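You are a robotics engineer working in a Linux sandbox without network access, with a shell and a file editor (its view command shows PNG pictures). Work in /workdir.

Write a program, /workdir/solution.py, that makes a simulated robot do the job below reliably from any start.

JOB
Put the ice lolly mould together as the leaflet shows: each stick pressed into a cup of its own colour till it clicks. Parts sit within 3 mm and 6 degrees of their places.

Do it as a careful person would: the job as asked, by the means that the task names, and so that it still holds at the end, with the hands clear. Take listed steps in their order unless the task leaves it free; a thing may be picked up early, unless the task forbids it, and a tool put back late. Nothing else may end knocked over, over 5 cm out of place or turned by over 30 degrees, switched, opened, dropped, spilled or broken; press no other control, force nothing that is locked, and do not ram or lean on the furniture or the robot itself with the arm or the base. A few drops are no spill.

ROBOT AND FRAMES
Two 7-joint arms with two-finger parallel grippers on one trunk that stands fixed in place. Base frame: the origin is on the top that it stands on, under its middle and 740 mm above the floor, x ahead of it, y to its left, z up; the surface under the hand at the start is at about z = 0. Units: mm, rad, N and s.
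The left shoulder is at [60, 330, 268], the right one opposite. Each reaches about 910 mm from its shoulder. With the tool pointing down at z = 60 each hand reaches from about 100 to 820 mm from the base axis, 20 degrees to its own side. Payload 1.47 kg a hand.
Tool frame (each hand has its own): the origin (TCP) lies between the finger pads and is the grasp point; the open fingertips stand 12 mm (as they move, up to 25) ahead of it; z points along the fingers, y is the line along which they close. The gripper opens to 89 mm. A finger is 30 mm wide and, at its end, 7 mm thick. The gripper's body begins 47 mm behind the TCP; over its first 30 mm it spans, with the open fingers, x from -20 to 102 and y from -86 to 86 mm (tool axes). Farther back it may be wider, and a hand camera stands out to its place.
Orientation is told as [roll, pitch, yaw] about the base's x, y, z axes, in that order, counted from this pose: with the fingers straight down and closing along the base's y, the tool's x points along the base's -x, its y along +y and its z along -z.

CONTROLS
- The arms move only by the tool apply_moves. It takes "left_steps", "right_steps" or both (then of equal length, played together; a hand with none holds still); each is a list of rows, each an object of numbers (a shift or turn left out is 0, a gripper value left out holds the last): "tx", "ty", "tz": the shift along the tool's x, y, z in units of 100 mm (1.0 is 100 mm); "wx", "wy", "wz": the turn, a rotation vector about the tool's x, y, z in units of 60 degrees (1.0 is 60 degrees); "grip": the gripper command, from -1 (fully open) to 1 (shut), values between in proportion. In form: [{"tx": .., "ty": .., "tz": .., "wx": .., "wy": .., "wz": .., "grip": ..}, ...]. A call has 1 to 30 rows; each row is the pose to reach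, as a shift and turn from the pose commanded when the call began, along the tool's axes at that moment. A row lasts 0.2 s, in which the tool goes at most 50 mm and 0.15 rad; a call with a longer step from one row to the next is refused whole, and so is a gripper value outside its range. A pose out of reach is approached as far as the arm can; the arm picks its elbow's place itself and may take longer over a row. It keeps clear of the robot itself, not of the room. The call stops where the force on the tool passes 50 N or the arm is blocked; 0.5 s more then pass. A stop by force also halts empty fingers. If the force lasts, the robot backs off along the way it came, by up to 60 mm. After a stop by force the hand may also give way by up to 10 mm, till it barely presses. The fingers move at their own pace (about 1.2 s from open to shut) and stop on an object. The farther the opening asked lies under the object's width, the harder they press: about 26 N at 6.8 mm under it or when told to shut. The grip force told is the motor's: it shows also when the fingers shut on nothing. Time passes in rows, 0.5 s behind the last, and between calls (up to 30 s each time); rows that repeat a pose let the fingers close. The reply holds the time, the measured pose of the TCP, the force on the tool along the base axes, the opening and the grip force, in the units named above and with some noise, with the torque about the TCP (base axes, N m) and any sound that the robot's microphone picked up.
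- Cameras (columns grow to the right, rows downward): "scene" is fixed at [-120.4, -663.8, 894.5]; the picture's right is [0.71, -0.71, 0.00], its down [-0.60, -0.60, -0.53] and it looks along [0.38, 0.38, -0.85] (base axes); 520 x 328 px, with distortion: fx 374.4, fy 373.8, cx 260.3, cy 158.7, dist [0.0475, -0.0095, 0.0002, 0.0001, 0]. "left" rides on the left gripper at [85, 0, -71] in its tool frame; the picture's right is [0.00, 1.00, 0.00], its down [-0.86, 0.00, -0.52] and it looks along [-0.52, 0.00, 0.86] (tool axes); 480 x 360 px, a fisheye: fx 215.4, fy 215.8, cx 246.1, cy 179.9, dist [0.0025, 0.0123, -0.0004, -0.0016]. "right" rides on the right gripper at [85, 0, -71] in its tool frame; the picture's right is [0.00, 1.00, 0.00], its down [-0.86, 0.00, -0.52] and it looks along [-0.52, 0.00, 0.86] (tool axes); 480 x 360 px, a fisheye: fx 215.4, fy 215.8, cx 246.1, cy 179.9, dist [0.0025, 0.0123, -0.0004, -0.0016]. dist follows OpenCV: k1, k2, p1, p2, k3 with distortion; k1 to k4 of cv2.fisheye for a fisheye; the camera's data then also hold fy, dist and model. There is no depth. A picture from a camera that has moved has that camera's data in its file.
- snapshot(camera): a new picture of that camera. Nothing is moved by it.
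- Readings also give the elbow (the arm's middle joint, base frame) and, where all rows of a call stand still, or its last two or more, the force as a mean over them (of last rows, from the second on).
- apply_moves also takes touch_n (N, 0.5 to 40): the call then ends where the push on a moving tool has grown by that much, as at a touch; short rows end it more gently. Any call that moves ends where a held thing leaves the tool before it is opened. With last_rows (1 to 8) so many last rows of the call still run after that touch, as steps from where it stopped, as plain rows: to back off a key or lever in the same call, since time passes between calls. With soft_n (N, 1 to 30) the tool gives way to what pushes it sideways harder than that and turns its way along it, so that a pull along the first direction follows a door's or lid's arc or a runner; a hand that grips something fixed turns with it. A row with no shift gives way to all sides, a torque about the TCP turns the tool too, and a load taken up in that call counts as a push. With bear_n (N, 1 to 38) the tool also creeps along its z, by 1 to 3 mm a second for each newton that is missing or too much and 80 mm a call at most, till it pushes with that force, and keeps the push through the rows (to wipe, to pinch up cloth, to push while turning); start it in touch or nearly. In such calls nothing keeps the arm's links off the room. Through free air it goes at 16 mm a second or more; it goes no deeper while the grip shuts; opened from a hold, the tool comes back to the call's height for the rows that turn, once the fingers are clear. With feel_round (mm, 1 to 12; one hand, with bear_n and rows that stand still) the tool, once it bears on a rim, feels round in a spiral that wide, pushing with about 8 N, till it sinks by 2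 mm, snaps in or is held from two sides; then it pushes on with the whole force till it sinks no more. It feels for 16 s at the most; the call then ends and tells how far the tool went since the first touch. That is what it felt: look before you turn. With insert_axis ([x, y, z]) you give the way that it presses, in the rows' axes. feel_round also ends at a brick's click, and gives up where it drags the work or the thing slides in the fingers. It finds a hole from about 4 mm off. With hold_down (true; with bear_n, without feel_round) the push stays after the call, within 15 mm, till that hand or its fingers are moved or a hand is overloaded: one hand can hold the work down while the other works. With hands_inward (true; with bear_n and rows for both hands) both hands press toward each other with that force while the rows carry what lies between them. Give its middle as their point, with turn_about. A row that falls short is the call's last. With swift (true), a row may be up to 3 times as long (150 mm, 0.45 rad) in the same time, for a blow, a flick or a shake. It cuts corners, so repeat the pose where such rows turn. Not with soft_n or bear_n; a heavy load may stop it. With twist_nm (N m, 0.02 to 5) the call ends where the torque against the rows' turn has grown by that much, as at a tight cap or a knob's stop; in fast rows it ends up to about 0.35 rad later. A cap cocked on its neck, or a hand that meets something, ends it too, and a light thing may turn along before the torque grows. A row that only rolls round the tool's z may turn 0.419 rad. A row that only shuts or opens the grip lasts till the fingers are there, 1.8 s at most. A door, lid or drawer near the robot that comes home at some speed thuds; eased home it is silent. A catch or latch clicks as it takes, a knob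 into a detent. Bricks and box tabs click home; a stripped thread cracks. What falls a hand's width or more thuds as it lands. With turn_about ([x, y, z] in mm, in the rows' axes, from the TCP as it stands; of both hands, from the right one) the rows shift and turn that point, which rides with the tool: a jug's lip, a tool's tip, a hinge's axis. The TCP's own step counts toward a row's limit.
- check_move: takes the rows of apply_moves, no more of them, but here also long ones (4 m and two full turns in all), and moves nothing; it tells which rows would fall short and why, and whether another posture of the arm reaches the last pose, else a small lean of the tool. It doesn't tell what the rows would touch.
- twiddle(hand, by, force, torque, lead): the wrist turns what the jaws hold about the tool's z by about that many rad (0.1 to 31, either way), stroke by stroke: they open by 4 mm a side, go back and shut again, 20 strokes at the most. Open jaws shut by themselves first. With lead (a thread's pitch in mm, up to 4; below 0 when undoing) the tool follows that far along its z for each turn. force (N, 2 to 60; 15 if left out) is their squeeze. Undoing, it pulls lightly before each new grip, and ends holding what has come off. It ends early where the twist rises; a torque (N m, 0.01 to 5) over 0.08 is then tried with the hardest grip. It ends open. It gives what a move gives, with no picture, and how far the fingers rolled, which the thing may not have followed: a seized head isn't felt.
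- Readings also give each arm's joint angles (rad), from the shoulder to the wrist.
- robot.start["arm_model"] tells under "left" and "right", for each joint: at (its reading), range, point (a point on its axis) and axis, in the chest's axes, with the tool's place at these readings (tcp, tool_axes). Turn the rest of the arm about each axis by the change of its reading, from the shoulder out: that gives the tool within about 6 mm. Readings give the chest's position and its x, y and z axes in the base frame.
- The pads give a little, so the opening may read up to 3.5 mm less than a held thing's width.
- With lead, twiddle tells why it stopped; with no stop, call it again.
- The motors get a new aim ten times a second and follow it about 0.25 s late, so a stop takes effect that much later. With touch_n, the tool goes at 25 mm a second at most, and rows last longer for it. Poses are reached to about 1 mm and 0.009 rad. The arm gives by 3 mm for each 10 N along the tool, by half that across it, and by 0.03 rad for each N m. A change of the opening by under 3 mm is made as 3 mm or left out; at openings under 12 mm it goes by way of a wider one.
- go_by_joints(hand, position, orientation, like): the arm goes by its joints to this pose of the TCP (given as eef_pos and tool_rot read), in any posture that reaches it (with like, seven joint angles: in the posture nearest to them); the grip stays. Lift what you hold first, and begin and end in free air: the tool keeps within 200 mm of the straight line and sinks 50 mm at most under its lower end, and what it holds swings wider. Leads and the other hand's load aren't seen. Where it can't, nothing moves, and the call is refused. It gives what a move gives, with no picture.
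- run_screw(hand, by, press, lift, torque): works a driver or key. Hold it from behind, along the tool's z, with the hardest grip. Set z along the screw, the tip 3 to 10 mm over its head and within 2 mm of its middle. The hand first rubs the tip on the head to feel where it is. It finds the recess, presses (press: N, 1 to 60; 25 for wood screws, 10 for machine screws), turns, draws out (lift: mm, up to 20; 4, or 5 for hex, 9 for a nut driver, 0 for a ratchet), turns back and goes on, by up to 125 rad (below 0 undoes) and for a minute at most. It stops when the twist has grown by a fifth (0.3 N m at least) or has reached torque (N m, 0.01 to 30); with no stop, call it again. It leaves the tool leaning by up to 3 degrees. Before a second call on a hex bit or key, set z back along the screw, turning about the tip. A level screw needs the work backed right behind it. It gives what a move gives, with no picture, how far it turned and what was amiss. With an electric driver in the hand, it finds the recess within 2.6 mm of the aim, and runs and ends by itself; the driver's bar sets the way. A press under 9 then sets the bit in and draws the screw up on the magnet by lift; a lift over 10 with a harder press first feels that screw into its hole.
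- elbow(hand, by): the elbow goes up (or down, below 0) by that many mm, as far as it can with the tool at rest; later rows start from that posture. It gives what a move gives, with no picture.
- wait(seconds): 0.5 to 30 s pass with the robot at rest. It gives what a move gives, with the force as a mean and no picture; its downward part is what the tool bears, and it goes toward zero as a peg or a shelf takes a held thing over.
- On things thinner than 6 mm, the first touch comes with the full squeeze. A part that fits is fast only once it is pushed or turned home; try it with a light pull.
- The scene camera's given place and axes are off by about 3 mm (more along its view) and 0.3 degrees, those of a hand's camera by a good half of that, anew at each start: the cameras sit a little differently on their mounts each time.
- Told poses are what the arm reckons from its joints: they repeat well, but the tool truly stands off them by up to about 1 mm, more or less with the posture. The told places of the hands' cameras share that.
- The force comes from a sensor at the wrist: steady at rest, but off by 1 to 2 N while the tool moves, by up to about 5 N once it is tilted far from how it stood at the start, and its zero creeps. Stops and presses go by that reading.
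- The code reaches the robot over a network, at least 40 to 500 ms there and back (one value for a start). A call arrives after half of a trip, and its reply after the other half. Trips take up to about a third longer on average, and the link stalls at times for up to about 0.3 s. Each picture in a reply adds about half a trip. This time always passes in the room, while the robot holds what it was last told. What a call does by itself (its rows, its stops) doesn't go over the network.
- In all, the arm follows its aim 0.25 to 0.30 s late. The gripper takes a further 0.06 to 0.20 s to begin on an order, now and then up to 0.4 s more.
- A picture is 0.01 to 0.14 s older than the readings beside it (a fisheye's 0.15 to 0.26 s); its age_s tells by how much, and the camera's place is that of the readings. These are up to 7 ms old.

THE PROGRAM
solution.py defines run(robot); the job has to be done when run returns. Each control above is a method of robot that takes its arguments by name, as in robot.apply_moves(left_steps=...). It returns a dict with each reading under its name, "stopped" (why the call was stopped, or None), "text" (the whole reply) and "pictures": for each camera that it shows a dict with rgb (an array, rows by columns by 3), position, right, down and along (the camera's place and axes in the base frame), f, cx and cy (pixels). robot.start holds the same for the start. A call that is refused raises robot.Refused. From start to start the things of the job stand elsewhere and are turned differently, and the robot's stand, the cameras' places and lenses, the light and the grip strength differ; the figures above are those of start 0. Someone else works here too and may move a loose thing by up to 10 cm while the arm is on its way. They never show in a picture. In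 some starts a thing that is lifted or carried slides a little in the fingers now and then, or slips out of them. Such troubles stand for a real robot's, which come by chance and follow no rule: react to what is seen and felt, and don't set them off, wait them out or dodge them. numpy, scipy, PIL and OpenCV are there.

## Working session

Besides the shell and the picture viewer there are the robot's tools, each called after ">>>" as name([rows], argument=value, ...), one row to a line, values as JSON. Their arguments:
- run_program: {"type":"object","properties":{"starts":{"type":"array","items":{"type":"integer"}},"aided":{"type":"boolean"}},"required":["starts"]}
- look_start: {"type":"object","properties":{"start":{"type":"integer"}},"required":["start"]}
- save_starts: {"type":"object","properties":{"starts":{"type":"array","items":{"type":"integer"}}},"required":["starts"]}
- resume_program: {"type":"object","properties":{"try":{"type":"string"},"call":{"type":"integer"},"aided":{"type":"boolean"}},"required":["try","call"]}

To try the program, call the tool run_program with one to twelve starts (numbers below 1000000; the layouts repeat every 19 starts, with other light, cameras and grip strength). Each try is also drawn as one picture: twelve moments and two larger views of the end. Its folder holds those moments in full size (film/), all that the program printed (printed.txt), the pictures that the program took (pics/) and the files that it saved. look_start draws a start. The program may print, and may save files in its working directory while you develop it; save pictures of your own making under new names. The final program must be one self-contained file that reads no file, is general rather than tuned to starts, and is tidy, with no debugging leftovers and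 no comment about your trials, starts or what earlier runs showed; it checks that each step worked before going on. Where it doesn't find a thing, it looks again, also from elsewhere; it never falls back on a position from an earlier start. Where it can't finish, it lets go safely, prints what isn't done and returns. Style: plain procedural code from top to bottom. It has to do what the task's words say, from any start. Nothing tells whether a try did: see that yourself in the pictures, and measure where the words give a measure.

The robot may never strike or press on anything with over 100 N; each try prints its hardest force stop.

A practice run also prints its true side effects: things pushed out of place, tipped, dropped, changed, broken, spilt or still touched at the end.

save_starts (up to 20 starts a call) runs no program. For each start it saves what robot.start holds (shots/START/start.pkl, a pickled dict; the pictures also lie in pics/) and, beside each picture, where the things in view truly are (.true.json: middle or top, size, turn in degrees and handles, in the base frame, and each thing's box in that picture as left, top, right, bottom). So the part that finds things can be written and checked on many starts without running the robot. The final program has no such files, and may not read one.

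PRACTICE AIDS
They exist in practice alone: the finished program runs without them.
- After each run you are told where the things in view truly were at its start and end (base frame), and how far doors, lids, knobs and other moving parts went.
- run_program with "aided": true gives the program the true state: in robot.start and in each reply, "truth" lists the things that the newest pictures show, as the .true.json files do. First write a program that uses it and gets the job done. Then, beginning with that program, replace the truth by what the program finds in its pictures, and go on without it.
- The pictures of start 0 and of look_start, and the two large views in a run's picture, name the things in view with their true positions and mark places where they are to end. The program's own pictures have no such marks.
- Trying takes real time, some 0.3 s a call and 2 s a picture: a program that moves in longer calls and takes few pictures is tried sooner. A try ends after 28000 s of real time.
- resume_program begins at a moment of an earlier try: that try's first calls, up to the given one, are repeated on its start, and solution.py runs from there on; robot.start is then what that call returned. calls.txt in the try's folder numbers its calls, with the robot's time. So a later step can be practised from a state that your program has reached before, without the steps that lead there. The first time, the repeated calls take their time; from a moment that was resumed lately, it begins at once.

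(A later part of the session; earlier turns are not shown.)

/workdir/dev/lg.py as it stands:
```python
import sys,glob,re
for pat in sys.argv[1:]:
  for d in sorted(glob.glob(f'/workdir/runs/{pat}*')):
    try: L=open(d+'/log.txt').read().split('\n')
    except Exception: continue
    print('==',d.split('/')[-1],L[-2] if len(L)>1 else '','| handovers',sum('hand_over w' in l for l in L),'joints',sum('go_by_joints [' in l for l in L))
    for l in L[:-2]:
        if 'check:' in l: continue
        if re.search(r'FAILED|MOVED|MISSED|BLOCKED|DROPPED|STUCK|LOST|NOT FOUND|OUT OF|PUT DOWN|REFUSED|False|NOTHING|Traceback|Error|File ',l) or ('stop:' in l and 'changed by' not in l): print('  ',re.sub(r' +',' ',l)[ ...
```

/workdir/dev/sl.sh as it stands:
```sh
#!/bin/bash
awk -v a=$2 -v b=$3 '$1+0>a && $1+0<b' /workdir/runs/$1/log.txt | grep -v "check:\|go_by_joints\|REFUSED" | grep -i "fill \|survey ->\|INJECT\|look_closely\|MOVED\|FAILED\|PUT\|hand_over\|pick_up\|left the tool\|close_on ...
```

>>> run_program(starts=[111,130,128,112,113,114,115,116,117,118], aided=true)

```text
start 111: the program ran to its end; ended at 1264 s after 745 calls; force stops 0; side effects: none; picture: runs/027_start111/film.png
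truly, at the start (base frame, mm): lolly rack middle [269.0, -226.0, 30.0], turned 167.0 degrees; purple lolly cup middle [185.0, -17.0, 46.0], turned -96.0 degrees; orange lolly cup middle [366.0, 49.0, 14.0], turned 109.0 degrees; green lolly cup middle [321.0, -54.0, 38.0], turned -112.0 degrees; green lolly cup middle [249.0, 1.0, 46.0], turned -63.0 degrees; orange lolly cup middle [166.0, 55.0, 46.0], turned 89.0 degrees; purple lolly cup middle [313.0, 107.0, 46.0], turned -104.0 degrees; purple lolly stick middle [230.0, -448.0, 27.0], turned -94.0 degrees; orange lolly stick middle [189.0, -386.0, 55.0], turned -91.0 degrees; green lolly stick middle [121.0, -518.0, 18.0], turned 159.0 degrees; green lolly stick middle [269.0, -388.0, 55.0], turned -91.0 degrees; orange lolly stick middle [297.0, -547.0, 26.0], turned 137.0 degrees; purple lolly stick middle [187.0, -458.0, 55.0], turned -87.0 degrees; lolly mould leaflet middle [499.0, -245.0, 133.0], turned -90.0 degrees; lolly cup board middle [233.0, 51.0, 4.0], turned -96.0 degrees; blue school t-shirt middle [450.0, 224.0, 32.0], its own corners (two of the hem, then the upper outer ends) [[371.0, 220.0, 1.0], [443.0, 228.0, 1.0], [499.0, 126.0, 1.0], [395.0, 301.0, 1.0]], the middle of its top edge [534.0, 202.0, 5.0], 20% lying open
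truly, at the end (base frame, mm): lolly rack middle [262.0, -221.0, 30.0], turned 166.0 degrees; purple lolly cup middle [329.0, -204.0, 46.0], turned 166.0 degrees; orange lolly cup middle [254.0, -252.0, 46.0], turned -14.0 degrees; green lolly cup middle [208.0, -176.0, 46.0], turned 166.0 degrees; green lolly cup middle [314.0, -266.0, 46.0], turned 166.0 degrees; orange lolly cup middle [269.0, -190.0, 46.0], turned 166.0 degrees; purple lolly cup middle [194.0, -237.0, 46.0], turned 166.0 degrees; purple lolly stick middle [194.0, -237.0, 76.0], turned -14.0 degrees; orange lolly stick middle [269.0, -190.0, 76.0], turned -14.0 degrees; green lolly stick middle [314.0, -266.0, 76.0], turned 166.0 degrees; green lolly stick middle [209.0, -176.0, 76.0], turned 167.0 degrees; orange lolly stick middle [255.0, -252.0, 76.0], turned 166.0 degrees; purple lolly stick middle [329.0, -204.0, 76.0], turned -14.0 degrees; lolly stick board middle [227.0, -459.0, 28.0], turned -91.0 degrees; blue school t-shirt middle [450.0, 224.0, 32.0], its own corners (two of the hem, then the upper outer ends) [[371.0, 220.0, 1.0], [443.0, 228.0, 1.0], [499.0, 126.0, 1.0], [395.0, 301.0, 1.0]], the middle of its top edge [534.0, 202.0, 5.0], 20% lying open; kitchen scale middle [780.0, -500.0, 169.0], turned 0.0 degrees
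truly, parts that move: dial turns from 0 (shut) to 355 (open) degrees: 0 at the start, 0 to 0 on the way, 0 at the end
The mould is put together.

start 130: the program ran to its end; ended at 877 s after 499 calls; force stops 0; side effects: none; picture: runs/027_start130/film.png
truly, at the start (base frame, mm): lolly rack middle [269.0, -226.0, 30.0], turned 166.0 degrees; purple lolly cup middle [185.0, -17.0, 46.0], turned -96.0 degrees; orange lolly cup middle [366.0, 48.0, 14.0], turned 109.0 degrees; green lolly cup middle [321.0, -54.0, 38.0], turned -112.0 degrees; green lolly cup middle [249.0, 1.0, 46.0], turned -63.0 degrees; orange lolly cup middle [166.0, 55.0, 46.0], turned 89.0 degrees; purple lolly cup middle [313.0, 107.0, 46.0], turned -104.0 degrees; purple lolly stick middle [230.0, -448.0, 27.0], turned -94.0 degrees; orange lolly stick middle [189.0, -386.0, 55.0], turned -91.0 degrees; green lolly stick middle [120.0, -518.0, 18.0], turned 159.0 degrees; green lolly stick middle [269.0, -388.0, 55.0], turned -91.0 degrees; orange lolly stick middle [297.0, -547.0, 26.0], turned 137.0 degrees; purple lolly stick middle [186.0, -458.0, 55.0], turned -87.0 degrees; lolly mould leaflet middle [499.0, -245.0, 133.0], turned -90.0 degrees; blue school t-shirt middle [450.0, 224.0, 32.0], its own corners (two of the hem, then the upper outer ends) [[371.0, 219.0, 1.0], [443.0, 228.0, 1.0], [499.0, 126.0, 1.0], [395.0, 301.0, 1.0]], the middle of its top edge [534.0, 202.0, 5.0], 20% lying open; dial middle [750.0, -240.0, 208.0], turned to 0.0 degrees (shut 0.0, open 355.0)
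truly, at the end (base frame, mm): lolly rack middle [271.0, -221.0, 30.0], turned 166.0 degrees; purple lolly cup middle [204.0, -237.0, 46.0], turned -14.0 degrees; orange lolly cup middle [264.0, -253.0, 46.0], turned -14.0 degrees; green lolly cup middle [218.0, -175.0, 46.0], turned 166.0 degrees; green lolly cup middle [323.0, -267.0, 46.0], turned 166.0 degrees; orange lolly cup middle [278.0, -191.0, 46.0], turned 166.0 degrees; purple lolly cup middle [339.0, -205.0, 46.0], turned -14.0 degrees; purple lolly stick middle [204.0, -237.0, 76.0], turned -14.0 degrees; orange lolly stick middle [278.0, -191.0, 76.0], turned -14.0 degrees; green lolly stick middle [323.0, -267.0, 76.0], turned 166.0 degrees; green lolly stick middle [218.0, -175.0, 76.0], turned 166.0 degrees; orange lolly stick middle [264.0, -253.0, 75.0], turned 166.0 degrees; purple lolly stick middle [339.0, -205.0, 75.0], turned -14.0 degrees; lolly stick board middle [220.0, -459.0, 28.0], turned -91.0 degrees; blue school t-shirt middle [450.0, 224.0, 32.0], its own corners (two of the hem, then the upper outer ends) [[371.0, 219.0, 1.0], [443.0, 228.0, 1.0], [499.0, 126.0, 1.0], [395.0, 301.0, 1.0]], the middle of its top edge [534.0, 202.0, 5.0], 20% lying open; kitchen scale middle [780.0, -500.0, 169.0], turned 0.0 degrees
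truly, parts that move: dial turns from 0 (shut) to 355 (open) degrees: 0 at the start, 0 to 0 on the way, 0 at the end
The mould is put together.

start 128: the program ran to its end; ended at 741 s after 479 calls; force stops 0; side effects: none; picture: runs/027_start128/film.png
truly, at the start (base frame, mm): lolly rack middle [247.0, -213.0, 30.0], turned 41.0 degrees; purple lolly cup middle [385.0, 52.0, 38.0], turned 48.0 degrees; orange lolly cup middle [210.0, -19.0, 46.0], turned 87.0 degrees; green lolly cup middle [265.0, -33.0, 46.0], turned 73.0 degrees; green lolly cup middle [354.0, -53.0, 46.0], turned 69.0 degrees; orange lolly cup middle [230.0, 49.0, 46.0], turned -10.0 degrees; purple lolly cup middle [261.0, 115.0, 46.0], turned -167.0 degrees; purple lolly stick middle [321.0, -464.0, 55.0], turned -94.0 degrees; orange lolly stick middle [246.0, -387.0, 55.0], turned -94.0 degrees; green lolly stick middle [237.0, -530.0, 55.0], turned -94.0 degrees; green lolly stick middle [326.0, -392.0, 55.0], turned -94.0 degrees; orange lolly stick middle [274.0, -577.0, 18.0], turned -3.0 degrees; purple lolly stick middle [241.0, -458.0, 55.0], turned -94.0 degrees; lolly mould leaflet middle [500.0, -262.0, 133.0], turned -89.0 degrees; lolly cup board middle [282.0, 45.0, 4.0], turned -90.0 degrees; blue school t-shirt middle [500.0, 224.0, 32.0], its own corners (two of the hem, then the upper outer ends) [[421.0, 219.0, 1.0], [493.0, 228.0, 1.0], [549.0, 126.0, 1.0], [445.0, 301.0, 1.0]], the middle of its top edge [584.0, 202.0, 5.0], 20% lying open
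truly, at the end (base frame, mm): lolly rack middle [252.0, -210.0, 30.0], turned 41.0 degrees; purple lolly cup middle [278.0, -145.0, 46.0], turned 41.0 degrees; orange lolly cup middle [231.0, -186.0, 46.0], turned -140.0 degrees; green lolly cup middle [184.0, -227.0, 46.0], turned 42.0 degrees; green lolly cup middle [319.0, -193.0, 46.0], turned 41.0 degrees; orange lolly cup middle [274.0, -234.0, 46.0], turned 41.0 degrees; purple lolly cup middle [227.0, -275.0, 46.0], turned 41.0 degrees; purple lolly stick middle [227.0, -274.0, 76.0], turned 41.0 degrees; orange lolly stick middle [274.0, -234.0, 76.0], turned 41.0 degrees; green lolly stick middle [320.0, -193.0, 76.0], turned 41.0 degrees; green lolly stick middle [184.0, -226.0, 76.0], turned 42.0 degrees; orange lolly stick middle [231.0, -186.0, 76.0], turned -139.0 degrees; purple lolly stick middle [279.0, -145.0, 75.0], turned 41.0 degrees; lolly stick board middle [282.0, -461.0, 28.0], turned -94.0 degrees; blue school t-shirt middle [500.0, 224.0, 32.0], its own corners (two of the hem, then the upper outer ends) [[421.0, 219.0, 1.0], [493.0, 228.0, 1.0], [549.0, 126.0, 1.0], [445.0, 301.0, 1.0]], the middle of its top edge [584.0, 202.0, 5.0], 20% lying open; lolly mould leaflet middle [500.0, -262.0, 133.0], turned -89.0 degrees
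The mould is put together.

start 112: the program ran to its end; ended at 2134 s after 1201 calls; force stops 0; side effects: none; picture: runs/027_start112/film.png
truly, at the start (base frame, mm): lolly rack middle [298.0, -196.0, 30.0], turned 102.0 degrees; purple lolly cup middle [209.0, -27.0, 46.0], turned 47.0 degrees; orange lolly cup middle [384.0, 35.0, 38.0], turned -143.0 degrees; green lolly cup middle [242.0, 117.0, 46.0], turned -90.0 degrees; green lolly cup middle [407.0, -44.0, 23.0], turned -2.0 degrees; orange lolly cup middle [242.0, 45.0, 46.0], turned -90.0 degrees; purple lolly cup middle [322.0, 117.0, 46.0], turned -90.0 degrees; purple lolly stick middle [295.0, -486.0, 26.0], turned 150.0 degrees; orange lolly stick middle [260.0, -376.0, 55.0], turned -95.0 degrees; green lolly stick middle [202.0, -577.0, 18.0], turned -165.0 degrees; green lolly stick middle [340.0, -383.0, 55.0], turned -95.0 degrees; orange lolly stick middle [309.0, -577.0, 23.0], turned -78.0 degrees; purple lolly stick middle [119.0, -497.0, 26.0], turned -133.0 degrees; lolly mould leaflet middle [555.0, -265.0, 133.0], turned -90.0 degrees; lolly cup board middle [282.0, 45.0, 4.0], turned -90.0 degrees; blue school t-shirt middle [500.0, 224.0, 32.0], its own corners (two of the hem, then the upper outer ends) [[421.0, 219.0, 1.0], [493.0, 228.0, 1.0], [549.0, 126.0, 1.0], [445.0, 301.0, 1.0]], the middle of its top edge [584.0, 202.0, 5.0], 20% lying open
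truly, at the end (base frame, mm): lolly rack middle [297.0, -194.0, 30.0], turned 101.0 degrees; purple lolly cup middle [341.0, -249.0, 46.0], turned -79.0 degrees; orange lolly cup middle [266.0, -201.0, 46.0], turned 101.0 degrees; green lolly cup middle [317.0, -128.0, 46.0], turned 101.0 degrees; green lolly cup middle [279.0, -261.0, 46.0], turned -78.0 degrees; orange lolly cup middle [329.0, -188.0, 46.0], turned 101.0 degrees; purple lolly cup middle [254.0, -140.0, 46.0], turned 101.0 degrees; purple lolly stick middle [341.0, -250.0, 75.0], turned 101.0 degrees; orange lolly stick middle [329.0, -189.0, 76.0], turned 101.0 degrees; green lolly stick middle [279.0, -261.0, 76.0], turned -79.0 degrees; green lolly stick middle [317.0, -128.0, 76.0], turned -79.0 degrees; orange lolly stick middle [266.0, -201.0, 75.0], turned 101.0 degrees; purple lolly stick middle [254.0, -140.0, 76.0], turned 101.0 degrees; lolly stick board middle [294.0, -453.0, 28.0], turned -95.0 degrees; blue school t-shirt middle [500.0, 224.0, 32.0], its own corners (two of the hem, then the upper outer ends) [[421.0, 219.0, 1.0], [493.0, 228.0, 1.0], [549.0, 126.0, 1.0], [445.0, 301.0, 1.0]], the middle of its top edge [584.0, 202.0, 5.0], 20% lying open; lolly mould leaflet middle [555.0, -265.0, 133.0], turned -90.0 degrees
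truly, parts that move: dial turns from 0 (shut) to 355 (open) degrees: 0 at the start, 0 to 0 on the way, 0 at the end
The mould is put together.

start 113: the program ran to its end; ended at 776 s after 468 calls; force stops 0; side effects: none; picture: runs/027_start113/film.png
truly, at the start (base frame, mm): lolly rack middle [329.0, -197.0, 30.0], turned -93.0 degrees; purple lolly cup middle [220.0, -60.0, 46.0], turned -75.0 degrees; orange lolly cup middle [377.0, -27.0, 38.0], turned -112.0 degrees; green lolly cup middle [242.0, 117.0, 46.0], turned -90.0 degrees; green lolly cup middle [306.0, 51.0, 46.0], turned -81.0 degrees; orange lolly cup middle [223.0, 37.0, 46.0], turned 147.0 degrees; purple lolly cup middle [322.0, 117.0, 46.0], turned -90.0 degrees; purple lolly stick middle [267.0, -491.0, 27.0], turned -81.0 degrees; orange lolly stick middle [282.0, -334.0, 23.0], turned -87.0 degrees; green lolly stick middle [195.0, -555.0, 26.0], turned -120.0 degrees; green lolly stick middle [314.0, -387.0, 55.0], turned -92.0 degrees; orange lolly stick middle [288.0, -564.0, 26.0], turned -93.0 degrees; purple lolly stick middle [231.0, -456.0, 55.0], turned -94.0 degrees; lolly mould leaflet middle [523.0, -207.0, 133.0], turned -90.0 degrees; lolly cup board middle [282.0, 45.0, 4.0], turned -90.0 degrees
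truly, at the end (base frame, mm): lolly rack middle [329.0, -194.0, 30.0], turned -93.0 degrees; purple lolly cup middle [358.0, -257.0, 46.0], turned -93.0 degrees; orange lolly cup middle [360.0, -195.0, 46.0], turned -93.0 degrees; green lolly cup middle [364.0, -134.0, 46.0], turned -93.0 degrees; green lolly cup middle [293.0, -254.0, 46.0], turned -93.0 degrees; orange lolly cup middle [296.0, -193.0, 46.0], turned 87.0 degrees; purple lolly cup middle [301.0, -130.0, 46.0], turned -93.0 degrees; purple lolly stick middle [301.0, -130.0, 75.0], turned -93.0 degrees; orange lolly stick middle [360.0, -196.0, 75.0], turned -94.0 degrees; green lolly stick middle [293.0, -254.0, 75.0], turned 86.0 degrees; green lolly stick middle [364.0, -134.0, 75.0], turned -93.0 degrees; orange lolly stick middle [296.0, -193.0, 75.0], turned 86.0 degrees; purple lolly stick middle [358.0, -258.0, 76.0], turned 87.0 degrees; lolly stick board middle [272.0, -457.0, 28.0], turned -92.0 degrees; blue school t-shirt middle [500.0, 224.0, 32.0], its own corners (two of the hem, then the upper outer ends) [[421.0, 220.0, 1.0], [493.0, 228.0, 1.0], [549.0, 126.0, 1.0], [445.0, 301.0, 1.0]], the middle of its top edge [584.0, 202.0, 5.0], 20% lying open
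truly, parts that move: dial turns from 0 (shut) to 355 (open) degrees: 0 at the start, 0 to 0 on the way, 0 at the end
The mould is put together.

start 114: the program ran to its end; ended at 772 s after 455 calls; force stops 0; side effects: none; picture: runs/027_start114/film.png
truly, at the start (base frame, mm): lolly rack middle [268.0, -145.0, 30.0], turned -84.0 degrees; purple lolly cup middle [248.0, 39.0, 46.0], turned -91.0 degrees; orange lolly cup middle [435.0, 134.0, 14.0], turned 88.0 degrees; green lolly cup middle [316.0, 132.0, 46.0], turned -175.0 degrees; green lolly cup middle [314.0, 13.0, 46.0], turned 46.0 degrees; orange lolly cup middle [250.0, 111.0, 46.0], turned -91.0 degrees; purple lolly cup middle [386.0, 32.0, 38.0], turned 146.0 degrees; purple lolly stick middle [322.0, -405.0, 55.0], turned -90.0 degrees; orange lolly stick middle [242.0, -333.0, 55.0], turned -90.0 degrees; green lolly stick middle [274.0, -526.0, 18.0], turned 6.0 degrees; green lolly stick middle [322.0, -333.0, 55.0], turned -90.0 degrees; orange lolly stick middle [378.0, -508.0, 16.0], turned -56.0 degrees; purple lolly stick middle [93.0, -506.0, 18.0], turned 33.0 degrees; lolly mould leaflet middle [533.0, -168.0, 133.0], turned -91.0 degrees; lolly stick board middle [282.0, -405.0, 28.0], turned -90.0 degrees; lolly cup board middle [290.0, 110.0, 4.0], turned -91.0 degrees
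truly, at the end (base frame, mm): lolly rack middle [271.0, -143.0, 30.0], turned -84.0 degrees; orange lolly cup middle [240.0, -146.0, 46.0], turned 95.0 degrees; green lolly cup middle [246.0, -207.0, 46.0], turned 96.0 degrees; green lolly cup middle [297.0, -78.0, 46.0], turned 96.0 degrees; orange lolly cup middle [303.0, -140.0, 46.0], turned 95.0 degrees; purple lolly cup middle [309.0, -202.0, 46.0], turned 96.0 degrees; purple lolly stick middle [309.0, -202.0, 75.0], turned -84.0 degrees; orange lolly stick middle [303.0, -140.0, 76.0], turned -85.0 degrees; green lolly stick middle [246.0, -207.0, 75.0], turned 96.0 degrees; green lolly stick middle [297.0, -78.0, 76.0], turned -85.0 degrees; orange lolly stick middle [240.0, -147.0, 75.0], turned 96.0 degrees; purple lolly stick middle [233.0, -85.0, 75.0], turned -85.0 degrees; lolly stick board middle [281.0, -405.0, 28.0], turned -90.0 degrees; blue school t-shirt middle [500.0, 274.0, 32.0], its own corners (two of the hem, then the upper outer ends) [[421.0, 269.0, 1.0], [493.0, 278.0, 1.0], [549.0, 176.0, 1.0], [445.0, 351.0, 1.0]], the middle of its top edge [584.0, 252.0, 5.0], 20% lying open
The mould is put together.

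start 115: the program ran to its end; ended at 1147 s after 652 calls; force stops 0; side effects: none; picture: runs/027_start115/film.png
truly, at the start (base frame, mm): lolly rack middle [266.0, -192.0, 30.0], turned -18.0 degrees; purple lolly cup middle [240.0, -1.0, 46.0], turned -66.0 degrees; orange lolly cup middle [318.0, 40.0, 46.0], turned -93.0 degrees; green lolly cup middle [233.0, 66.0, 46.0], turned -5.0 degrees; green lolly cup middle [313.0, -32.0, 46.0], turned -93.0 degrees; orange lolly cup middle [386.0, -44.0, 38.0], turned -40.0 degrees; purple lolly cup middle [322.0, 112.0, 46.0], turned -93.0 degrees; purple lolly stick middle [328.0, -459.0, 55.0], turned -95.0 degrees; orange lolly stick middle [255.0, -380.0, 55.0], turned -95.0 degrees; green lolly stick middle [242.0, -524.0, 55.0], turned -95.0 degrees; green lolly stick middle [334.0, -387.0, 55.0], turned -95.0 degrees; orange lolly stick middle [376.0, -553.0, 18.0], turned 111.0 degrees; purple lolly stick middle [249.0, -452.0, 55.0], turned -95.0 degrees; lolly mould leaflet middle [539.0, -153.0, 133.0], turned -92.0 degrees; lolly stick board middle [288.0, -455.0, 28.0], turned -95.0 degrees; lolly cup board middle [278.0, 43.0, 4.0], turned -93.0 degrees
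truly, at the end (base frame, mm): lolly rack middle [269.0, -191.0, 30.0], turned -18.0 degrees; purple lolly cup middle [338.0, -179.0, 46.0], turned -18.0 degrees; orange lolly cup middle [260.0, -221.0, 46.0], turned 162.0 degrees; green lolly cup middle [220.0, -141.0, 46.0], turned 162.0 degrees; green lolly cup middle [319.0, -240.0, 46.0], turned 162.0 degrees; orange lolly cup middle [279.0, -160.0, 46.0], turned -18.0 degrees; purple lolly cup middle [200.0, -202.0, 46.0], turned 162.0 degrees; purple lolly stick middle [338.0, -179.0, 76.0], turned -18.0 degrees; orange lolly stick middle [279.0, -160.0, 76.0], turned -18.0 degrees; green lolly stick middle [220.0, -141.0, 76.0], turned -18.0 degrees; green lolly stick middle [308.0, -293.0, 17.0], turned 170.0 degrees; orange lolly stick middle [260.0, -221.0, 75.0], turned -18.0 degrees; purple lolly stick middle [201.0, -202.0, 76.0], turned 162.0 degrees; lolly stick board middle [288.0, -455.0, 28.0], turned -95.0 degrees; blue school t-shirt middle [500.0, 224.0, 32.0], its own corners (two of the hem, then the upper outer ends) [[421.0, 219.0, 1.0], [493.0, 228.0, 1.0], [549.0, 126.0, 1.0], [445.0, 301.0, 1.0]], the middle of its top edge [584.0, 202.0, 5.0], 20% lying open
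Not done: the green stick for hole 6.

start 116: the program ran to its end; ended at 1029 s after 544 calls; force stops 0; side effects: none; picture: runs/027_start116/film.png
truly, at the start (base frame, mm): lolly rack middle [292.0, -184.0, 30.0], turned 9.0 degrees; purple lolly cup middle [218.0, -24.0, 46.0], turned -10.0 degrees; orange lolly cup middle [401.0, 80.0, 14.0], turned 99.0 degrees; green lolly cup middle [256.0, 112.0, 46.0], turned 28.0 degrees; green lolly cup middle [337.0, -13.0, 46.0], turned 77.0 degrees; orange lolly cup middle [242.0, 45.0, 46.0], turned -90.0 degrees; purple lolly cup middle [351.0, 118.0, 46.0], turned 73.0 degrees; purple lolly stick middle [341.0, -442.0, 54.0], turned -179.0 degrees; orange lolly stick middle [186.0, -436.0, 18.0], turned -93.0 degrees; green lolly stick middle [177.0, -509.0, 18.0], turned 164.0 degrees; green lolly stick middle [374.0, -372.0, 22.0], turned 3.0 degrees; orange lolly stick middle [282.0, -542.0, 26.0], turned 153.0 degrees; purple lolly stick middle [242.0, -455.0, 55.0], turned -90.0 degrees; lolly mould leaflet middle [546.0, -162.0, 133.0], turned -88.0 degrees; lolly cup board middle [282.0, 45.0, 4.0], turned -90.0 degrees; blue school t-shirt middle [500.0, 224.0, 32.0], its own corners (two of the hem, then the upper outer ends) [[421.0, 220.0, 1.0], [493.0, 228.0, 1.0], [549.0, 126.0, 1.0], [445.0, 301.0, 1.0]], the middle of its top edge [584.0, 202.0, 5.0], 20% lying open
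truly, at the end (base frame, mm): lolly rack middle [293.0, -183.0, 30.0], turned 9.0 degrees; purple lolly cup middle [349.0, -142.0, 46.0], turned 9.0 degrees; orange lolly cup middle [288.0, -152.0, 46.0], turned -171.0 degrees; green lolly cup middle [227.0, -161.0, 46.0], turned 9.0 degrees; green lolly cup middle [359.0, -205.0, 46.0], turned -171.0 degrees; orange lolly cup middle [299.0, -215.0, 46.0], turned -171.0 degrees; purple lolly cup middle [237.0, -225.0, 46.0], turned 9.0 degrees; purple lolly stick middle [238.0, -225.0, 75.0], turned -171.0 degrees; orange lolly stick middle [299.0, -215.0, 76.0], turned 9.0 degrees; green lolly stick middle [227.0, -161.0, 76.0], turned -171.0 degrees; green lolly stick middle [359.0, -205.0, 76.0], turned -171.0 degrees; orange lolly stick middle [288.0, -152.0, 76.0], turned -171.0 degrees; purple lolly stick middle [349.0, -142.0, 75.0], turned -171.0 degrees; lolly stick board middle [282.0, -453.0, 28.0], turned -90.0 degrees; blue school t-shirt middle [500.0, 224.0, 32.0], its own corners (two of the hem, then the upper outer ends) [[421.0, 220.0, 1.0], [493.0, 228.0, 1.0], [549.0, 126.0, 1.0], [445.0, 301.0, 1.0]], the middle of its top edge [584.0, 202.0, 5.0], 20% lying open
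The mould is put together.

start 117: the program ran to its end; ended at 1127 s after 557 calls; force stops 0; side effects: none; picture: runs/027_start117/film.png
truly, at the start (base frame, mm): lolly rack middle [253.0, -203.0, 30.0], turned -177.0 degrees; purple lolly cup middle [267.0, -67.0, 46.0], turned 113.0 degrees; orange lolly cup middle [328.0, 40.0, 46.0], turned -84.0 degrees; green lolly cup middle [241.0, 103.0, 46.0], turned -84.0 degrees; green lolly cup middle [322.0, -58.0, 46.0], turned 108.0 degrees; orange lolly cup middle [122.0, 11.0, 14.0], turned -111.0 degrees; purple lolly cup middle [321.0, 111.0, 46.0], turned -84.0 degrees; purple lolly stick middle [322.0, -455.0, 55.0], turned -90.0 degrees; orange lolly stick middle [242.0, -383.0, 55.0], turned -90.0 degrees; green lolly stick middle [282.0, -572.0, 18.0], turned -10.0 degrees; green lolly stick middle [375.0, -356.0, 22.0], turned -156.0 degrees; orange lolly stick middle [352.0, -553.0, 26.0], turned 126.0 degrees; purple lolly stick middle [263.0, -458.0, 53.0], turned -19.0 degrees; lolly mould leaflet middle [538.0, -156.0, 133.0], turned -89.0 degrees; lolly cup board middle [288.0, 36.0, 4.0], turned -84.0 degrees; blue school t-shirt middle [500.0, 224.0, 32.0], its own corners (two of the hem, then the upper outer ends) [[421.0, 219.0, 1.0], [493.0, 228.0, 1.0], [549.0, 126.0, 1.0], [445.0, 301.0, 1.0]], the middle of its top edge [584.0, 202.0, 5.0], 20% lying open
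truly, at the end (base frame, mm): lolly rack middle [252.0, -202.0, 30.0], turned -177.0 degrees; purple lolly cup middle [313.0, -166.0, 46.0], turned 2.0 degrees; orange lolly cup middle [253.0, -234.0, 46.0], turned -178.0 degrees; green lolly cup middle [315.0, -231.0, 46.0], turned 3.0 degrees; green lolly cup middle [189.0, -173.0, 46.0], turned 2.0 degrees; orange lolly cup middle [251.0, -170.0, 46.0], turned -178.0 degrees; purple lolly cup middle [191.0, -237.0, 46.0], turned 3.0 degrees; purple lolly stick middle [191.0, -237.0, 75.0], turned 2.0 degrees; orange lolly stick middle [254.0, -234.0, 76.0], turned 2.0 degrees; green lolly stick middle [188.0, -173.0, 76.0], turned 3.0 degrees; green lolly stick middle [315.0, -231.0, 76.0], turned 3.0 degrees; orange lolly stick middle [251.0, -170.0, 75.0], turned -177.0 degrees; purple lolly stick middle [313.0, -166.0, 76.0], turned 3.0 degrees; lolly stick board middle [279.0, -454.0, 28.0], turned -91.0 degrees; blue school t-shirt middle [500.0, 224.0, 32.0], its own corners (two of the hem, then the upper outer ends) [[421.0, 219.0, 1.0], [493.0, 228.0, 1.0], [549.0, 126.0, 1.0], [445.0, 301.0, 1.0]], the middle of its top edge [584.0, 202.0, 5.0], 20% lying open
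The mould is put together.

start 118: the program ran to its end; ended at 761 s after 440 calls; force stops 0; side effects: none; picture: runs/027_start118/film.png
truly, at the start (base frame, mm): lolly rack middle [295.0, -194.0, 30.0], turned -138.0 degrees; purple lolly cup middle [242.0, -27.0, 46.0], turned -90.0 degrees; orange lolly cup middle [380.0, -3.0, 38.0], turned -108.0 degrees; green lolly cup middle [209.0, 114.0, 46.0], turned -2.0 degrees; green lolly cup middle [306.0, -3.0, 46.0], turned -72.0 degrees; orange lolly cup middle [242.0, 45.0, 46.0], turned -90.0 degrees; purple lolly cup middle [322.0, 117.0, 46.0], turned -90.0 degrees; purple lolly stick middle [313.0, -462.0, 55.0], turned -87.0 degrees; orange lolly stick middle [267.0, -420.0, 26.0], turned 20.0 degrees; green lolly stick middle [183.0, -548.0, 22.0], turned -5.0 degrees; green lolly stick middle [359.0, -369.0, 22.0], turned 157.0 degrees; orange lolly stick middle [317.0, -534.0, 55.0], turned -87.0 degrees; purple lolly stick middle [233.0, -466.0, 55.0], turned -87.0 degrees; lolly cup board middle [282.0, 45.0, 4.0], turned -90.0 degrees; lolly mould leaflet middle [560.0, -263.0, 133.0], turned -88.0 degrees
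truly, at the end (base frame, mm): lolly rack middle [296.0, -193.0, 30.0], turned -139.0 degrees; purple lolly cup middle [321.0, -129.0, 46.0], turned -139.0 degrees; orange lolly cup middle [316.0, -218.0, 46.0], turned 41.0 degrees; green lolly cup middle [228.0, -210.0, 46.0], turned 41.0 degrees; green lolly cup middle [364.0, -177.0, 46.0], turned -139.0 degrees; orange lolly cup middle [276.0, -169.0, 46.0], turned 41.0 degrees; purple lolly cup middle [270.0, -258.0, 46.0], turned -139.0 degrees; purple lolly stick middle [270.0, -258.0, 76.0], turned 41.0 degrees; orange lolly stick middle [276.0, -169.0, 76.0], turned 41.0 degrees; green lolly stick middle [365.0, -176.0, 76.0], turned 41.0 degrees; green lolly stick middle [228.0, -210.0, 75.0], turned -140.0 degrees; orange lolly stick middle [316.0, -217.0, 76.0], turned 40.0 degrees; purple lolly stick middle [322.0, -129.0, 76.0], turned 40.0 degrees; lolly stick board middle [273.0, -464.0, 28.0], turned -87.0 degrees; blue school t-shirt middle [500.0, 224.0, 32.0], its own corners (two of the hem, then the upper outer ends) [[421.0, 219.0, 1.0], [493.0, 228.0, 1.0], [549.0, 126.0, 1.0], [445.0, 301.0, 1.0]], the middle of its top edge [584.0, 202.0, 5.0], 20% lying open
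The mould is put together.
```

```bash
cd /workdir; python dev/lg.py 027 | cut -c1-150 | grep -v REFUSED
```

```text
== 027_start111 1263.8 c745 END cpu 240 real 2017 done 12 | handovers 5 joints 14
    215.8 c125 close_on -> False gap 46.0 off [-0.0, 0.5, -70.5]
    215.8 c125 pick_up -> MISSED
    215.8 c125 fill -> MISSED
    241.2 c139 close_on -> False gap 46.0 off [-0.2, 0.6, -70.5]
    241.2 c139 pick_up -> MISSED
    241.2 c139 fill -> MISSED
    314.7 c181 follow_fixture -> LOST rack
    321.5 c187 seat_held -> MOVED
    327.0 c190 follow_fixture -> LOST rack
    333.5 c196 seat_held -> MOVED
    338.5 c199 follow_fixture -> LOST rack
    344.6 c205 seat_held -> MOVED
    349.8 c208 follow_fixture -> LOST rack
    355.9 c214 seat_held -> MOVED
    360.9 c217 follow_fixture -> LOST rack
    367.1 c223 seat_held -> MOVED
    372.2 c226 seat_held -> MOVED
    374.8 c229 follow_fixture -> LOST rack
    381.6 c235 seat_held -> MOVED
    386.5 c238 follow_fixture -> LOST rack
    392.8 c244 seat_held -> MOVED
    392.8 c244 put_down PUT DOWN
    404.1 c250 fill -> PUT DOWN
    813.9 c484 pick_up -> MOVED
    813.9 c484 fill -> MOVED
   1008.7 c591 stop: stopped in row 4 (right hand): the held thing left the tool; the comma [([312.4, -535.1, 74.4], [-0.7, -0.1, 0.8])]
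   1011.6 c592 fill -> DROPPED
   1121.7 c659 follow_fixture -> LOST rack
   1128.2 c665 seat_held -> MOVED
   1133.8 c668 follow_fixture -> LOST rack
   1140.2 c674 seat_held -> MOVED
   1183.3 c696 TRUTH MOVED lolly rack [267.0, -223.0, 30.0] 167.0 -> [261.0, -221.0, 30.0] 166.0
== 027_start112 2134.2 c1201END cpu 364 real 3257 done 12 | handovers 15 joints 21
    195.5 c95 fill -> MOVED
    212.6 c104 pick_up -> MOVED
    212.6 c104 fill -> MOVED
    224.0 c110 fill -> MOVED
    234.2 c116 fill -> MOVED
    234.2 c116 fill -> NOT FOUND
    356.0 c176 fill -> MOVED
    370.0 c185 pick_up -> MOVED
    370.0 c185 fill -> MOVED
    484.3 c236 pick_up -> MOVED
    484.3 c236 fill -> MOVED
    840.1 c416 hand_over -> FAILED
    858.9 c427 hand_over -> FAILED
    876.7 c438 hand_over -> FAILED
    894.4 c449 hand_over -> FAILED
    910.7 c460 hand_over -> FAILED
    926.3 c471 hand_over -> FAILED
    943.6 c482 hand_over -> FAILED
    962.6 c493 hand_over -> FAILED
    981.8 c504 hand_over -> FAILED
    981.8 c504 put_down PUT DOWN
    992.8 c516 travel -> FAILED right [200.0, 40.0, 98.0] z[0.0, 0.0, -1.0]
    999.8 c526 travel -> FAILED right [200.0, 40.0, 98.0] z[0.0, 0.0, -1.0]
   1007.0 c536 travel -> FAILED right [200.0, 40.0, 98.0] z[0.0, -0.0, -1.0]
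   1014.3 c546 travel -> FAILED right [240.0, 40.0, 98.0] z[0.0, 0.0, -1.0]
   1021.4 c556 travel -> FAILED right [240.0, 40.0, 98.0] z[0.0, 0.0, -1.0]
   1028.6 c566 travel -> FAILED right [240.0, 40.0, 98.0] z[0.0, -0.0, -1.0]
   1035.7 c576 travel -> FAILED right [280.0, 40.0, 98.0] z[0.0, 0.0, -1.0]
   1042.9 c586 travel -> FAILED right [280.0, 40.0, 98.0] z[0.0, 0.0, -1.0]
   1050.2 c596 travel -> FAILED right [280.0, 40.0, 98.0] z[0.0, -0.0, -1.0]
   1057.6 c606 travel -> FAILED right [200.0, 80.0, 98.0] z[0.0, 0.0, -1.0]
   1064.9 c616 travel -> FAILED right [200.0, 80.0, 98.0] z[0.0, 0.0, -1.0]
   1072.2 c626 travel -> FAILED right [200.0, 80.0, 98.0] z[0.0, -0.0, -1.0]
   1079.3 c636 travel -> FAILED right [240.0, 80.0, 98.0] z[0.0, 0.0, -1.0]
   1086.4 c646 travel -> FAILED right [240.0, 80.0, 98.0] z[0.0, 0.0, -1.0]
   1093.5 c656 travel -> FAILED right [240.0, 80.0, 98.0] z[0.0, -0.0, -1.0]
   1100.9 c666 travel -> FAILED right [160.0, 120.0, 98.0] z[0.0, 0.0, -1.0]
   1108.1 c676 travel -> FAILED right [160.0, 120.0, 98.0] z[0.0, 0.0, -1.0]
   1115.2 c686 travel -> FAILED right [160.0, 120.0, 98.0] z[0.0, -0.0, -1.0]
   1133.2 c692 fill -> PUT DOWN
   1141.2 c697 stop: stopped in row 13 (left hand): the arm was blocked (arm near the robot [([249.0, 177.4, 307.0], [-0.5, -0.6, -0.1])]
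   1145.0 c697 travel -> FAILED left [240.0, 70.0, 319.0] z[0.0, 0.0, -1.0]
   1320.8 c772 put_down PUT DOWN
   1350.1 c781 fill -> PUT DOWN
   1525.8 c869 pick_up -> MOVED
   1525.8 c869 fill -> MOVED
   1864.7 c1047 follow_fixture -> LOST rack
   1873.8 c1053 seat_held -> MOVED
   1879.9 c1056 follow_fixture -> LOST rack
   1888.2 c1062 seat_held -> MOVED
   1894.2 c1065 follow_fixture -> LOST rack
   1902.6 c1071 seat_held -> MOVED
   1908.8 c1074 follow_fixture -> LOST rack
   1917.3 c1080 seat_held -> MOVED
   1923.4 c1083 follow_fixture -> LOST rack
   1932.2 c1089 seat_held -> MOVED
   1938.2 c1092 follow_fixture -> LOST rack
   1946.8 c1098 seat_held -> MOVED
   1952.9 c1101 follow_fixture -> LOST rack
   1961.6 c1107 seat_held -> MOVED
   1967.6 c1110 follow_fixture -> LOST rack
   1976.3 c1116 seat_held -> MOVED
   1976.3 c1116 put_down PUT DOWN
   1989.5 c1122fill -> PUT DOWN
== 027_start113  775.9 c468 END cpu 149 real 1265 done 12 | handovers 4 joints 7
== 027_start114  772.0 c455 END cpu 133 real 1230 done 12 | handovers 4 joints 6
== 027_start115 1146.5 c652 END cpu 257 real 1763 done 11 | handovers 1 joints 12
    136.7 c88 seat_held -> STUCK
    162.3 c108 seat_held -> STUCK
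    162.3 c108 put_down PUT DOWN
    174.8 c114 fill -> PUT DOWN
    809.2 c491 stop: stopped in row 11 (right hand): the held thing left the tool; the comm thud [([324.9, -295.5, 223.4], [0.8, 0.5, 0.1])]
    813.9 c492 fill -> DROPPED
    936.1 c559 close_on -> False gap 30.0 off [-0.5, 0.5, -71.0]
    936.1 c559 pick_up -> MISSED
    936.1 c559 fill -> MISSED
    968.3 c573 close_on -> False gap 30.0 off [-0.7, -0.3, -70.4]
    968.3 c573 pick_up -> MISSED
    968.3 c573 fill -> MISSED
   1002.2 c588 pick_up -> MOVED
   1002.2 c588 fill -> MOVED
   1027.6 c599 pick_up -> MOVED
   1027.6 c599 fill -> MOVED
   1071.5 c616 close_on -> False gap 30.0 off [-0.3, -0.1, -69.8]
   1071.5 c616 pick_up -> MISSED
   1071.5 c616 fill -> MISSED
   1117.4 c639 close_on -> False gap 30.0 off [0.7, -0.5, -68.9]
   1117.4 c639 pick_up -> MISSED
   1117.4 c639 fill -> MISSED
   1143.0 c650 pick_up -> MOVED
   1143.0 c650 fill -> MOVED
== 027_start116 1029.3 c544 END cpu 198 real 1593 done 12 | handovers 5 joints 11
    756.3 c405 put_down PUT DOWN
    781.5 c414 fill -> PUT DOWN
== 027_start117 1126.5 c557 END cpu 194 real 1677 done 12 | handovers 4 joints 13
    268.0 c146 travel -> FAILED right [193.0, -238.0, 160.0] z[0.0, 0.01, -1.0]
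    268.0 c146 seat_held -> OUT OF REACH
    781.9 c395 close_on -> False gap 70.0 off [-0.5, -0.3, -68.3]
    781.9 c395 pick_up -> MISSED
    781.9 c395 fill -> MISSED
    918.7 c459 put_down PUT DOWN
    948.9 c468 fill -> PUT DOWN
== 027_start118  760.5 c440 END cpu 143 real 1306 done 12 | handovers 3 joints 7
== 027_start128  740.8 c479 END cpu 146 real 1250 done 12 | handovers 3 joints 7
    215.6 c148 travel -> FAILED right [222.0, -275.0, 161.0] z[-0.01, -0.0, -1.0]
    215.6 c148 seat_held -> OUT OF REACH
    223.9 c164 travel -> FAILED right [223.0, -276.0, 161.0] z[0.01, 0.0, -1.0]
    223.9 c164 seat_held -> OUT OF REACH
== 027_start130  877.3 c499 END cpu 185 real 1479 done 12 | handovers 3 joints 10
    506.2 c290 close_on -> False gap 29.9 off [-0.2, -0.4, -70.7]
    506.2 c290 pick_up -> MISSED
    506.2 c290 fill -> MISSED
    699.8 c396 close_on -> False gap 62.1 off [-1.8, -1.4, -63.6]
    699.8 c396 pick_up -> MISSED
    699.8 c396 fill -> MISSED
    717.2 c405 TRUTH MOVED lolly stick board [227.0, -459.0, 28.0] -91.0 -> [220.0, -459.0, 28.0] -91.0
```

```bash
cd /workdir; awk '$1+0>480' runs/027_start115/log.txt | grep -v "check:\|go_by_joints\|REFUSED" | sed 's/np.int64//g; s/\.0\b//g; s/mounts.*//; s/  */ /g' | cut -c1-260 | grep -n "" | sed -n 1,90p
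```

```text
1: 486.4 c307 close_on -> True gap 23.9 off [0.1, 0.6, -0.2]
2: 489.1 c310 see_held -> left gr-cup[244, 240, 127] t1 y-0 sup0.82 sc43 ERR[0.2, 0.2, -1.4] dt0 dy-0 w24 z[-0, -0, -1] tip[-0.5, -0.4, 56.8] gap 23.9 P58 S29
3: 493.2 c313 see_held -> left gr-cup[318, -242, 115] t0 y-18 sup0.77 sc41 ERR[0.9, -0.6, -0.6] dt-1 dy-0 w24 z[-0, -0, -1] tip[-0.7, -0.6, 55.7] gap 23.9 P59 S30
4: 497.4 c316 stop: stopped in row 6 (left hand): the force on the tool changed by as much [([317.5, -241.1, 89.1], [-0.2, 0.3, 0.9])]
5: 499.2 c316 off [-0.2, -0.6, 0.5] F [-0.2, 0.3, 0.9]
6: 503.3 c319 lower_cup -> seated rack [269.6, -190.5] y-18.2 ERR[0.6, 1.5] -0.2
7: 503.3 c319 fill -> seated
8: 503.3 c319 fill stick 0 green S31
9: 523.1 c327 look_closely -> right [244, -527, 50] views 2 P61 loose 6 gr-stick[244, -523, 55] t1 y85 sup0.94 sc1241 ERR[1.5, 1.1, -0.1] dt1 dy0 S32
10: 523.1 c327 pick_up right cost 1.6 w8 z[0, 0, -1] tip[0, 0, 57] spare 22 skew 0
11: 536.6 c334 close_on -> True gap 8 off [0.7, -0.1, 0.5]
12: 539.3 c337 see_held -> right gr-stick[244, -523, 145] t1 y85 sup0.71 sc31 ERR[1.2, 0, -0.3] dt1 dy-0 w8 z[0, 0, -1] tip[-0.3, 0.2, 57] gap 8 P63 S33
13: 542.9 c340 see_held -> right gr-stick[220, -141, 136] t0 y162 sup0.68 sc18 ERR[0.7, 1.2, -0.5] dt-1 dy0 w8 z[0, 0, -1] tip[-0.5, 0.1, 57.2] gap 8 P64 S34
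14: 546.2 c342 off [-0, 0.4, 28.7] F [-0.3, 0.3, 2.6]
15: 546.2 c343 sound: None snap [([221, -140.5, 114.5], [0.1, -3.4, 13.7])]
16: 554.2 c347 press_stick -> seated rack [269.2, -190.1] y-17.9 ERR[0.2, 1.9] 0.1
17: 554.2 c347 fill -> seated
18: 554.2 c347 fill stick 1 orange S35
19: 567.2 c353 look_closely -> right [256, -380, 54] views 2 P66 loose 5 or-stick[255, -380, 56] t1 y85 sup0.81 sc721 ERR[0.4, -0, 0.8] dt1 dy0 S36
20: 567.2 c353 pick_up right cost 2.5 w8 z[0, 0, -1] tip[0, 0, 57] spare 22 skew 0
21: 587 c362 close_on -> True gap 8 off [0, -0.1, 0.4]
22: 589.7 c365 see_held -> right or-stick[256, -380, 144] t1 y87 sup0.86 sc26 ERR[1.6, -0.3, 0] dt1 dy-0 w8 z[-0, 0, -1] tip[-0, 0.3, 57] gap 8 P68 S37
23: 593.8 c368 see_held -> right or-stick[278, -159, 137] t0 y163 sup0.75 sc18 ERR[1.3, 0.9, -0.8] dt-1 dy-0 w8 z[-0, 0, -1] tip[-0.2, 0.2, 58.2] gap 8 P69 S38
24: 597 c370 off [0.6, -0.1, 28.8] F [0.1, 0.2, 2.8]
25: 597 c371 sound: None snap [([279.5, -159.5, 115.1], [-0.2, -1.3, 11.3])]
26: 605 c375 press_stick -> seated rack [269.4, -189.9] y-17.8 ERR[0.4, 2.1] 0.2
27: 605 c375 fill -> seated
28: 605 c375 fill stick 2 purple S39
29: 620 c381 look_closely -> right [331, -458, 51] views 2 P71 loose 4 pu-stick[329, -458, 56] t1 y85 sup0.96 sc1307 ERR[1.2, 0.9, 0.6] dt1 dy0 S40
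30: 620 c381 pick_up right cost 0.8 w8 z[0, 0, -1] tip[0, 0, 57] spare 22 skew 0
31: 631.3 c387 close_on -> True gap 8 off [0.3, -0.3, -0.1]
32: 634 c390 see_held -> right pu-stick[330, -458, 146] t1 y85 sup0.73 sc30 ERR[1.6, -0.1, 0.8] dt0 dy0 w8 z[0, 0, -1] tip[-0.2, 0.3, 57.1] gap 8 P73 S41
33: 638.1 c393 see_held -> right pu-stick[338, -178, 135] t0 y162 sup0.72 sc15 ERR[0, 1.7, -0.5] dt-1 dy0 w8 z[0, 0.01, -1] tip[-0.3, 0.2, 58.4] gap 8 P74 S42
34: 641.3 c395 off [-0.3, -0, 28.5] F [0.7, 0.7, 2.8]
35: 641.3 c396 sound: None snap [([339.3, -178.5, 115.7], [-1.5, -2.1, 13.3])]
36: 649.5 c400 press_stick -> seated rack [269.6, -190.2] y-17.8 ERR[0.6, 1.8] 0.2
37: 649.5 c400 fill -> seated
38: 649.5 c400 fill stick 3 purple S43
39: 663.5 c406 look_closely -> right [250, -454, 50] views 2 P76 loose 3 pu-stick[249, -451, 54] t2 y85 sup0.97 sc1228 ERR[0.8, 1.2, -0.7] dt2 dy0 S44
40: 663.5 c406 pick_up right cost 3.1 w8 z[0, 0, -1] tip[0, 0, 62] spare 22 skew 0
41: 674.6 c412 close_on -> True gap 8 off [-0.3, -0.1, 0.1]
42: 677.3 c415 see_held -> right pu-stick[249, -452, 144] t1 y85 sup0.86 sc35 ERR[0.1, -0.2, -1.3] dt1 dy0 w8 z[-0, -0, -1] tip[0.1, -0.1, 62.9] gap 8 P78 S45
43: 682 c418 see_held -> right pu-stick[201, -202, 134] t0 y-18 sup0.81 sc18 ERR[-0.5, 1.2, 3.1] dt-1 dy-0 w8 z[-0, -0, -1] tip[0.1, -0.1, 66.1] gap 8 P79 S46
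44: 685.9 c420 off [-0, 0, 28.9] F [0.4, 0.5, 2.2]
45: 685.9 c421 stop: stopped in row 12 (right hand): the force on the tool changed by as mu snap [([200.5, -200.7, 126.5], [0, 0.2, 2.3])]
46: 694.1 c425 press_stick -> seated rack [269.4, -188.9] y-17.7 ERR[0.4, 2.1] 0.3
47: 694.1 c425 fill -> seated
48: 694.1 c425 fill stick 4 orange S47
49: 705.7 c431 look_closely -> right [381, -553, 15] views 2 P81 loose 2 or-stick[378, -552, 18] t111 y111 sup0.87 sc1008 ERR[2.2, 0.6, 0.1] dt-0 dy-0 S48
50: 705.7 c431 pick_up right cost 9.6 w48 z[0, -0.97, 0.26] tip[0, -3.9, 52.5] spare 22 skew 0
51: 716.5 c437 close_on -> True gap 47.9 off [0.5, -0.5, -0.1]
52: 719.2 c440 see_held -> right or-stick[377, -552, 109] t110 y110 sup0.91 sc84 ERR[0.9, 0.3, 0.8] dt0 dy-1 w48 z[0, -0.97, 0.26] tip[-0.1, -2.8, 52.8] gap 47.9 P83 S49
53: 719.2 c440 hand_over w8 z[0, 0, -1] tip[0, 0, 57] S50
54: 733.9 c447 see_held -> right or-stick[300, 50, 209] t54 y180 sup0.81 sc68 ERR[0.5, 0.8, -0.4] dt-1 dy-0 w48 z[0.01, -0.96, 0.28] tip[-0.1, 1, 54] gap 47.9 P85 S51
55: 739.1 c451 close_on -> True gap 8 off [0.1, 0.4, 0.1]
56: 742 c455 see_held -> left or-stick[300, 51, 209] t54 y180 sup0.66 sc51 ERR[0.3, 0.8, -0.1] dt0 dy-0 w8 z[0, -0.01, -1] tip[-0.3, 0.6, 55.9] gap 8 P87 S52
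57: 757.1 c464 see_held -> left or-stick[260, -219, 137] t0 y-18 sup0.62 sc15 ERR[-1.4, -1.1, -0] dt0 dy0 w8 z[0, -0.01, -1] tip[-0.3, 0.5, 56.7] gap 8 P88 S53
58: 760.2 c466 off [-0.2, -0.5, 28.7] F [0.3, 0, 2.3]
59: 760.2 c467 sound: None snap [([258.1, -221.5, 114.4], [-0.9, 0.6, 9.9])]
60: 768.7 c471 press_stick -> seated rack [268.3, -190.8] y-18.2 ERR[-0.7, 0.2] -0.2
61: 768.7 c471 fill -> seated
62: 768.7 c471 fill stick 5 green S54
63: 794.1 c480 look_closely -> right [335, -386, 54] views 2 P90 loose 1 gr-stick[335, -386, 55] t0 y86 sup0.92 sc1069 ERR[0.9, 0.6, -0.2] dt0 dy1 S55
64: 794.1 c480 pick_up right cost 1.2 w8 z[0, 0, -1] tip[0, 0, 57] spare 22 skew 0
65: 806.6 c486 close_on -> True gap 8 off [0.1, 0.2, -0.3]
66: 809.2 c489 see_held -> right gr-stick[335, -387, 142] t1 y85 sup0.80 sc31 ERR[-0.1, 0.3, -0.1] dt1 dy0 w8 z[-0, -0, -1] tip[-0.1, 0, 59.6] gap 8 P92 S56
67: 809.2 c491 stop: stopped in row 11 (right hand): the held thing left the tool; the comm thud [([324.9, -295.5, 223.4], [0.8, 0.5, 0.1])]
68: 813.9 c492 fill -> DROPPED
69: 813.9 c492 survey 2
70: 859.1 c523 check_seats -> 11 P98 S57
71: 859.1 c523 survey -> rack [269, -191.8] y-18 ERR[-0, -0.8] -0 stand [289.4, -455.8] y85.3 ERR[1.4, -0.8] 0.3 leaflet [430, -152] y-90 plan [1, 0, 2, 2, 0, 1] loose 0 unsure [((1), [300, -285]), ((1), [300, -315]), ((1), [330, -285]), ((1), [270, -290]), ((1),
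72: 859.1 c523 fill stick 5 green S58
73: 885.9 c533 press_home -> None rack [269, -191.8] y-18 ERR[-0, -0.8] -0
74: 900.9 c542 look_closely -> right [300, -285, 12] views 2 P100 loose 1 gr-stick[311, -276, 33] t67 y-106 sup0.59 sc516 ERR[3.3, 17.1, 15.9] dt-34 dy84 S59
75: 915.2 c548 look_closely -> right [311, -276, 33] views 2 P102 loose 1 gr-stick[312, -276, 32] t66 y-113 sup0.60 sc508 ERR[4.5, 17.5, 15.1] dt-35 dy77 S60
76: 915.2 c548 pick_up right cost 12.7 w8 z[0.5, 0, -0.87] tip[2, 0, 68.5] spare 22 skew 0
77: 936.1 c559 close_on -> False gap 30 off [-0.5, 0.5, -71]
78: 936.1 c559 pick_up -> MISSED
79: 936.1 c559 fill -> MISSED
80: 936.1 c559 fill stick 5 green S61
81: 952.1 c565 look_closely -> right [312, -276, 32] views 2 P105 loose 1 gr-stick[311, -275, 33] t66 y-114 sup0.61 sc528 ERR[3, 18.2, 15.6] dt-35 dy76 S62
82: 952.1 c565 pick_up right cost 14.7 w8 z[0.5, 0, -0.87] tip[2, 0, 68.5] spare 22 skew 0
83: 968.3 c573 close_on -> False gap 30 off [-0.7, -0.3, -70.4]
84: 968.3 c573 pick_up -> MISSED
85: 968.3 c573 fill -> MISSED
86: 968.3 c573 fill stick 5 green S63
87: 986.8 c582 look_closely -> left [311, -275, 33] views 2 P108 loose 1 gr-stick[309, -275, 30] t65 y-110 sup0.58 sc586 ERR[1.4, 17.8, 13.1] dt-36 dy80 S64
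88: 986.8 c582 pick_up right cost 14.6 w8 z[0.5, 0, -0.87] tip[2, 0, 68.5] spare 22 skew 0
89:1002.2 c588 pick_up -> MOVED
90:1002.2 c588 fill -> MOVED
```

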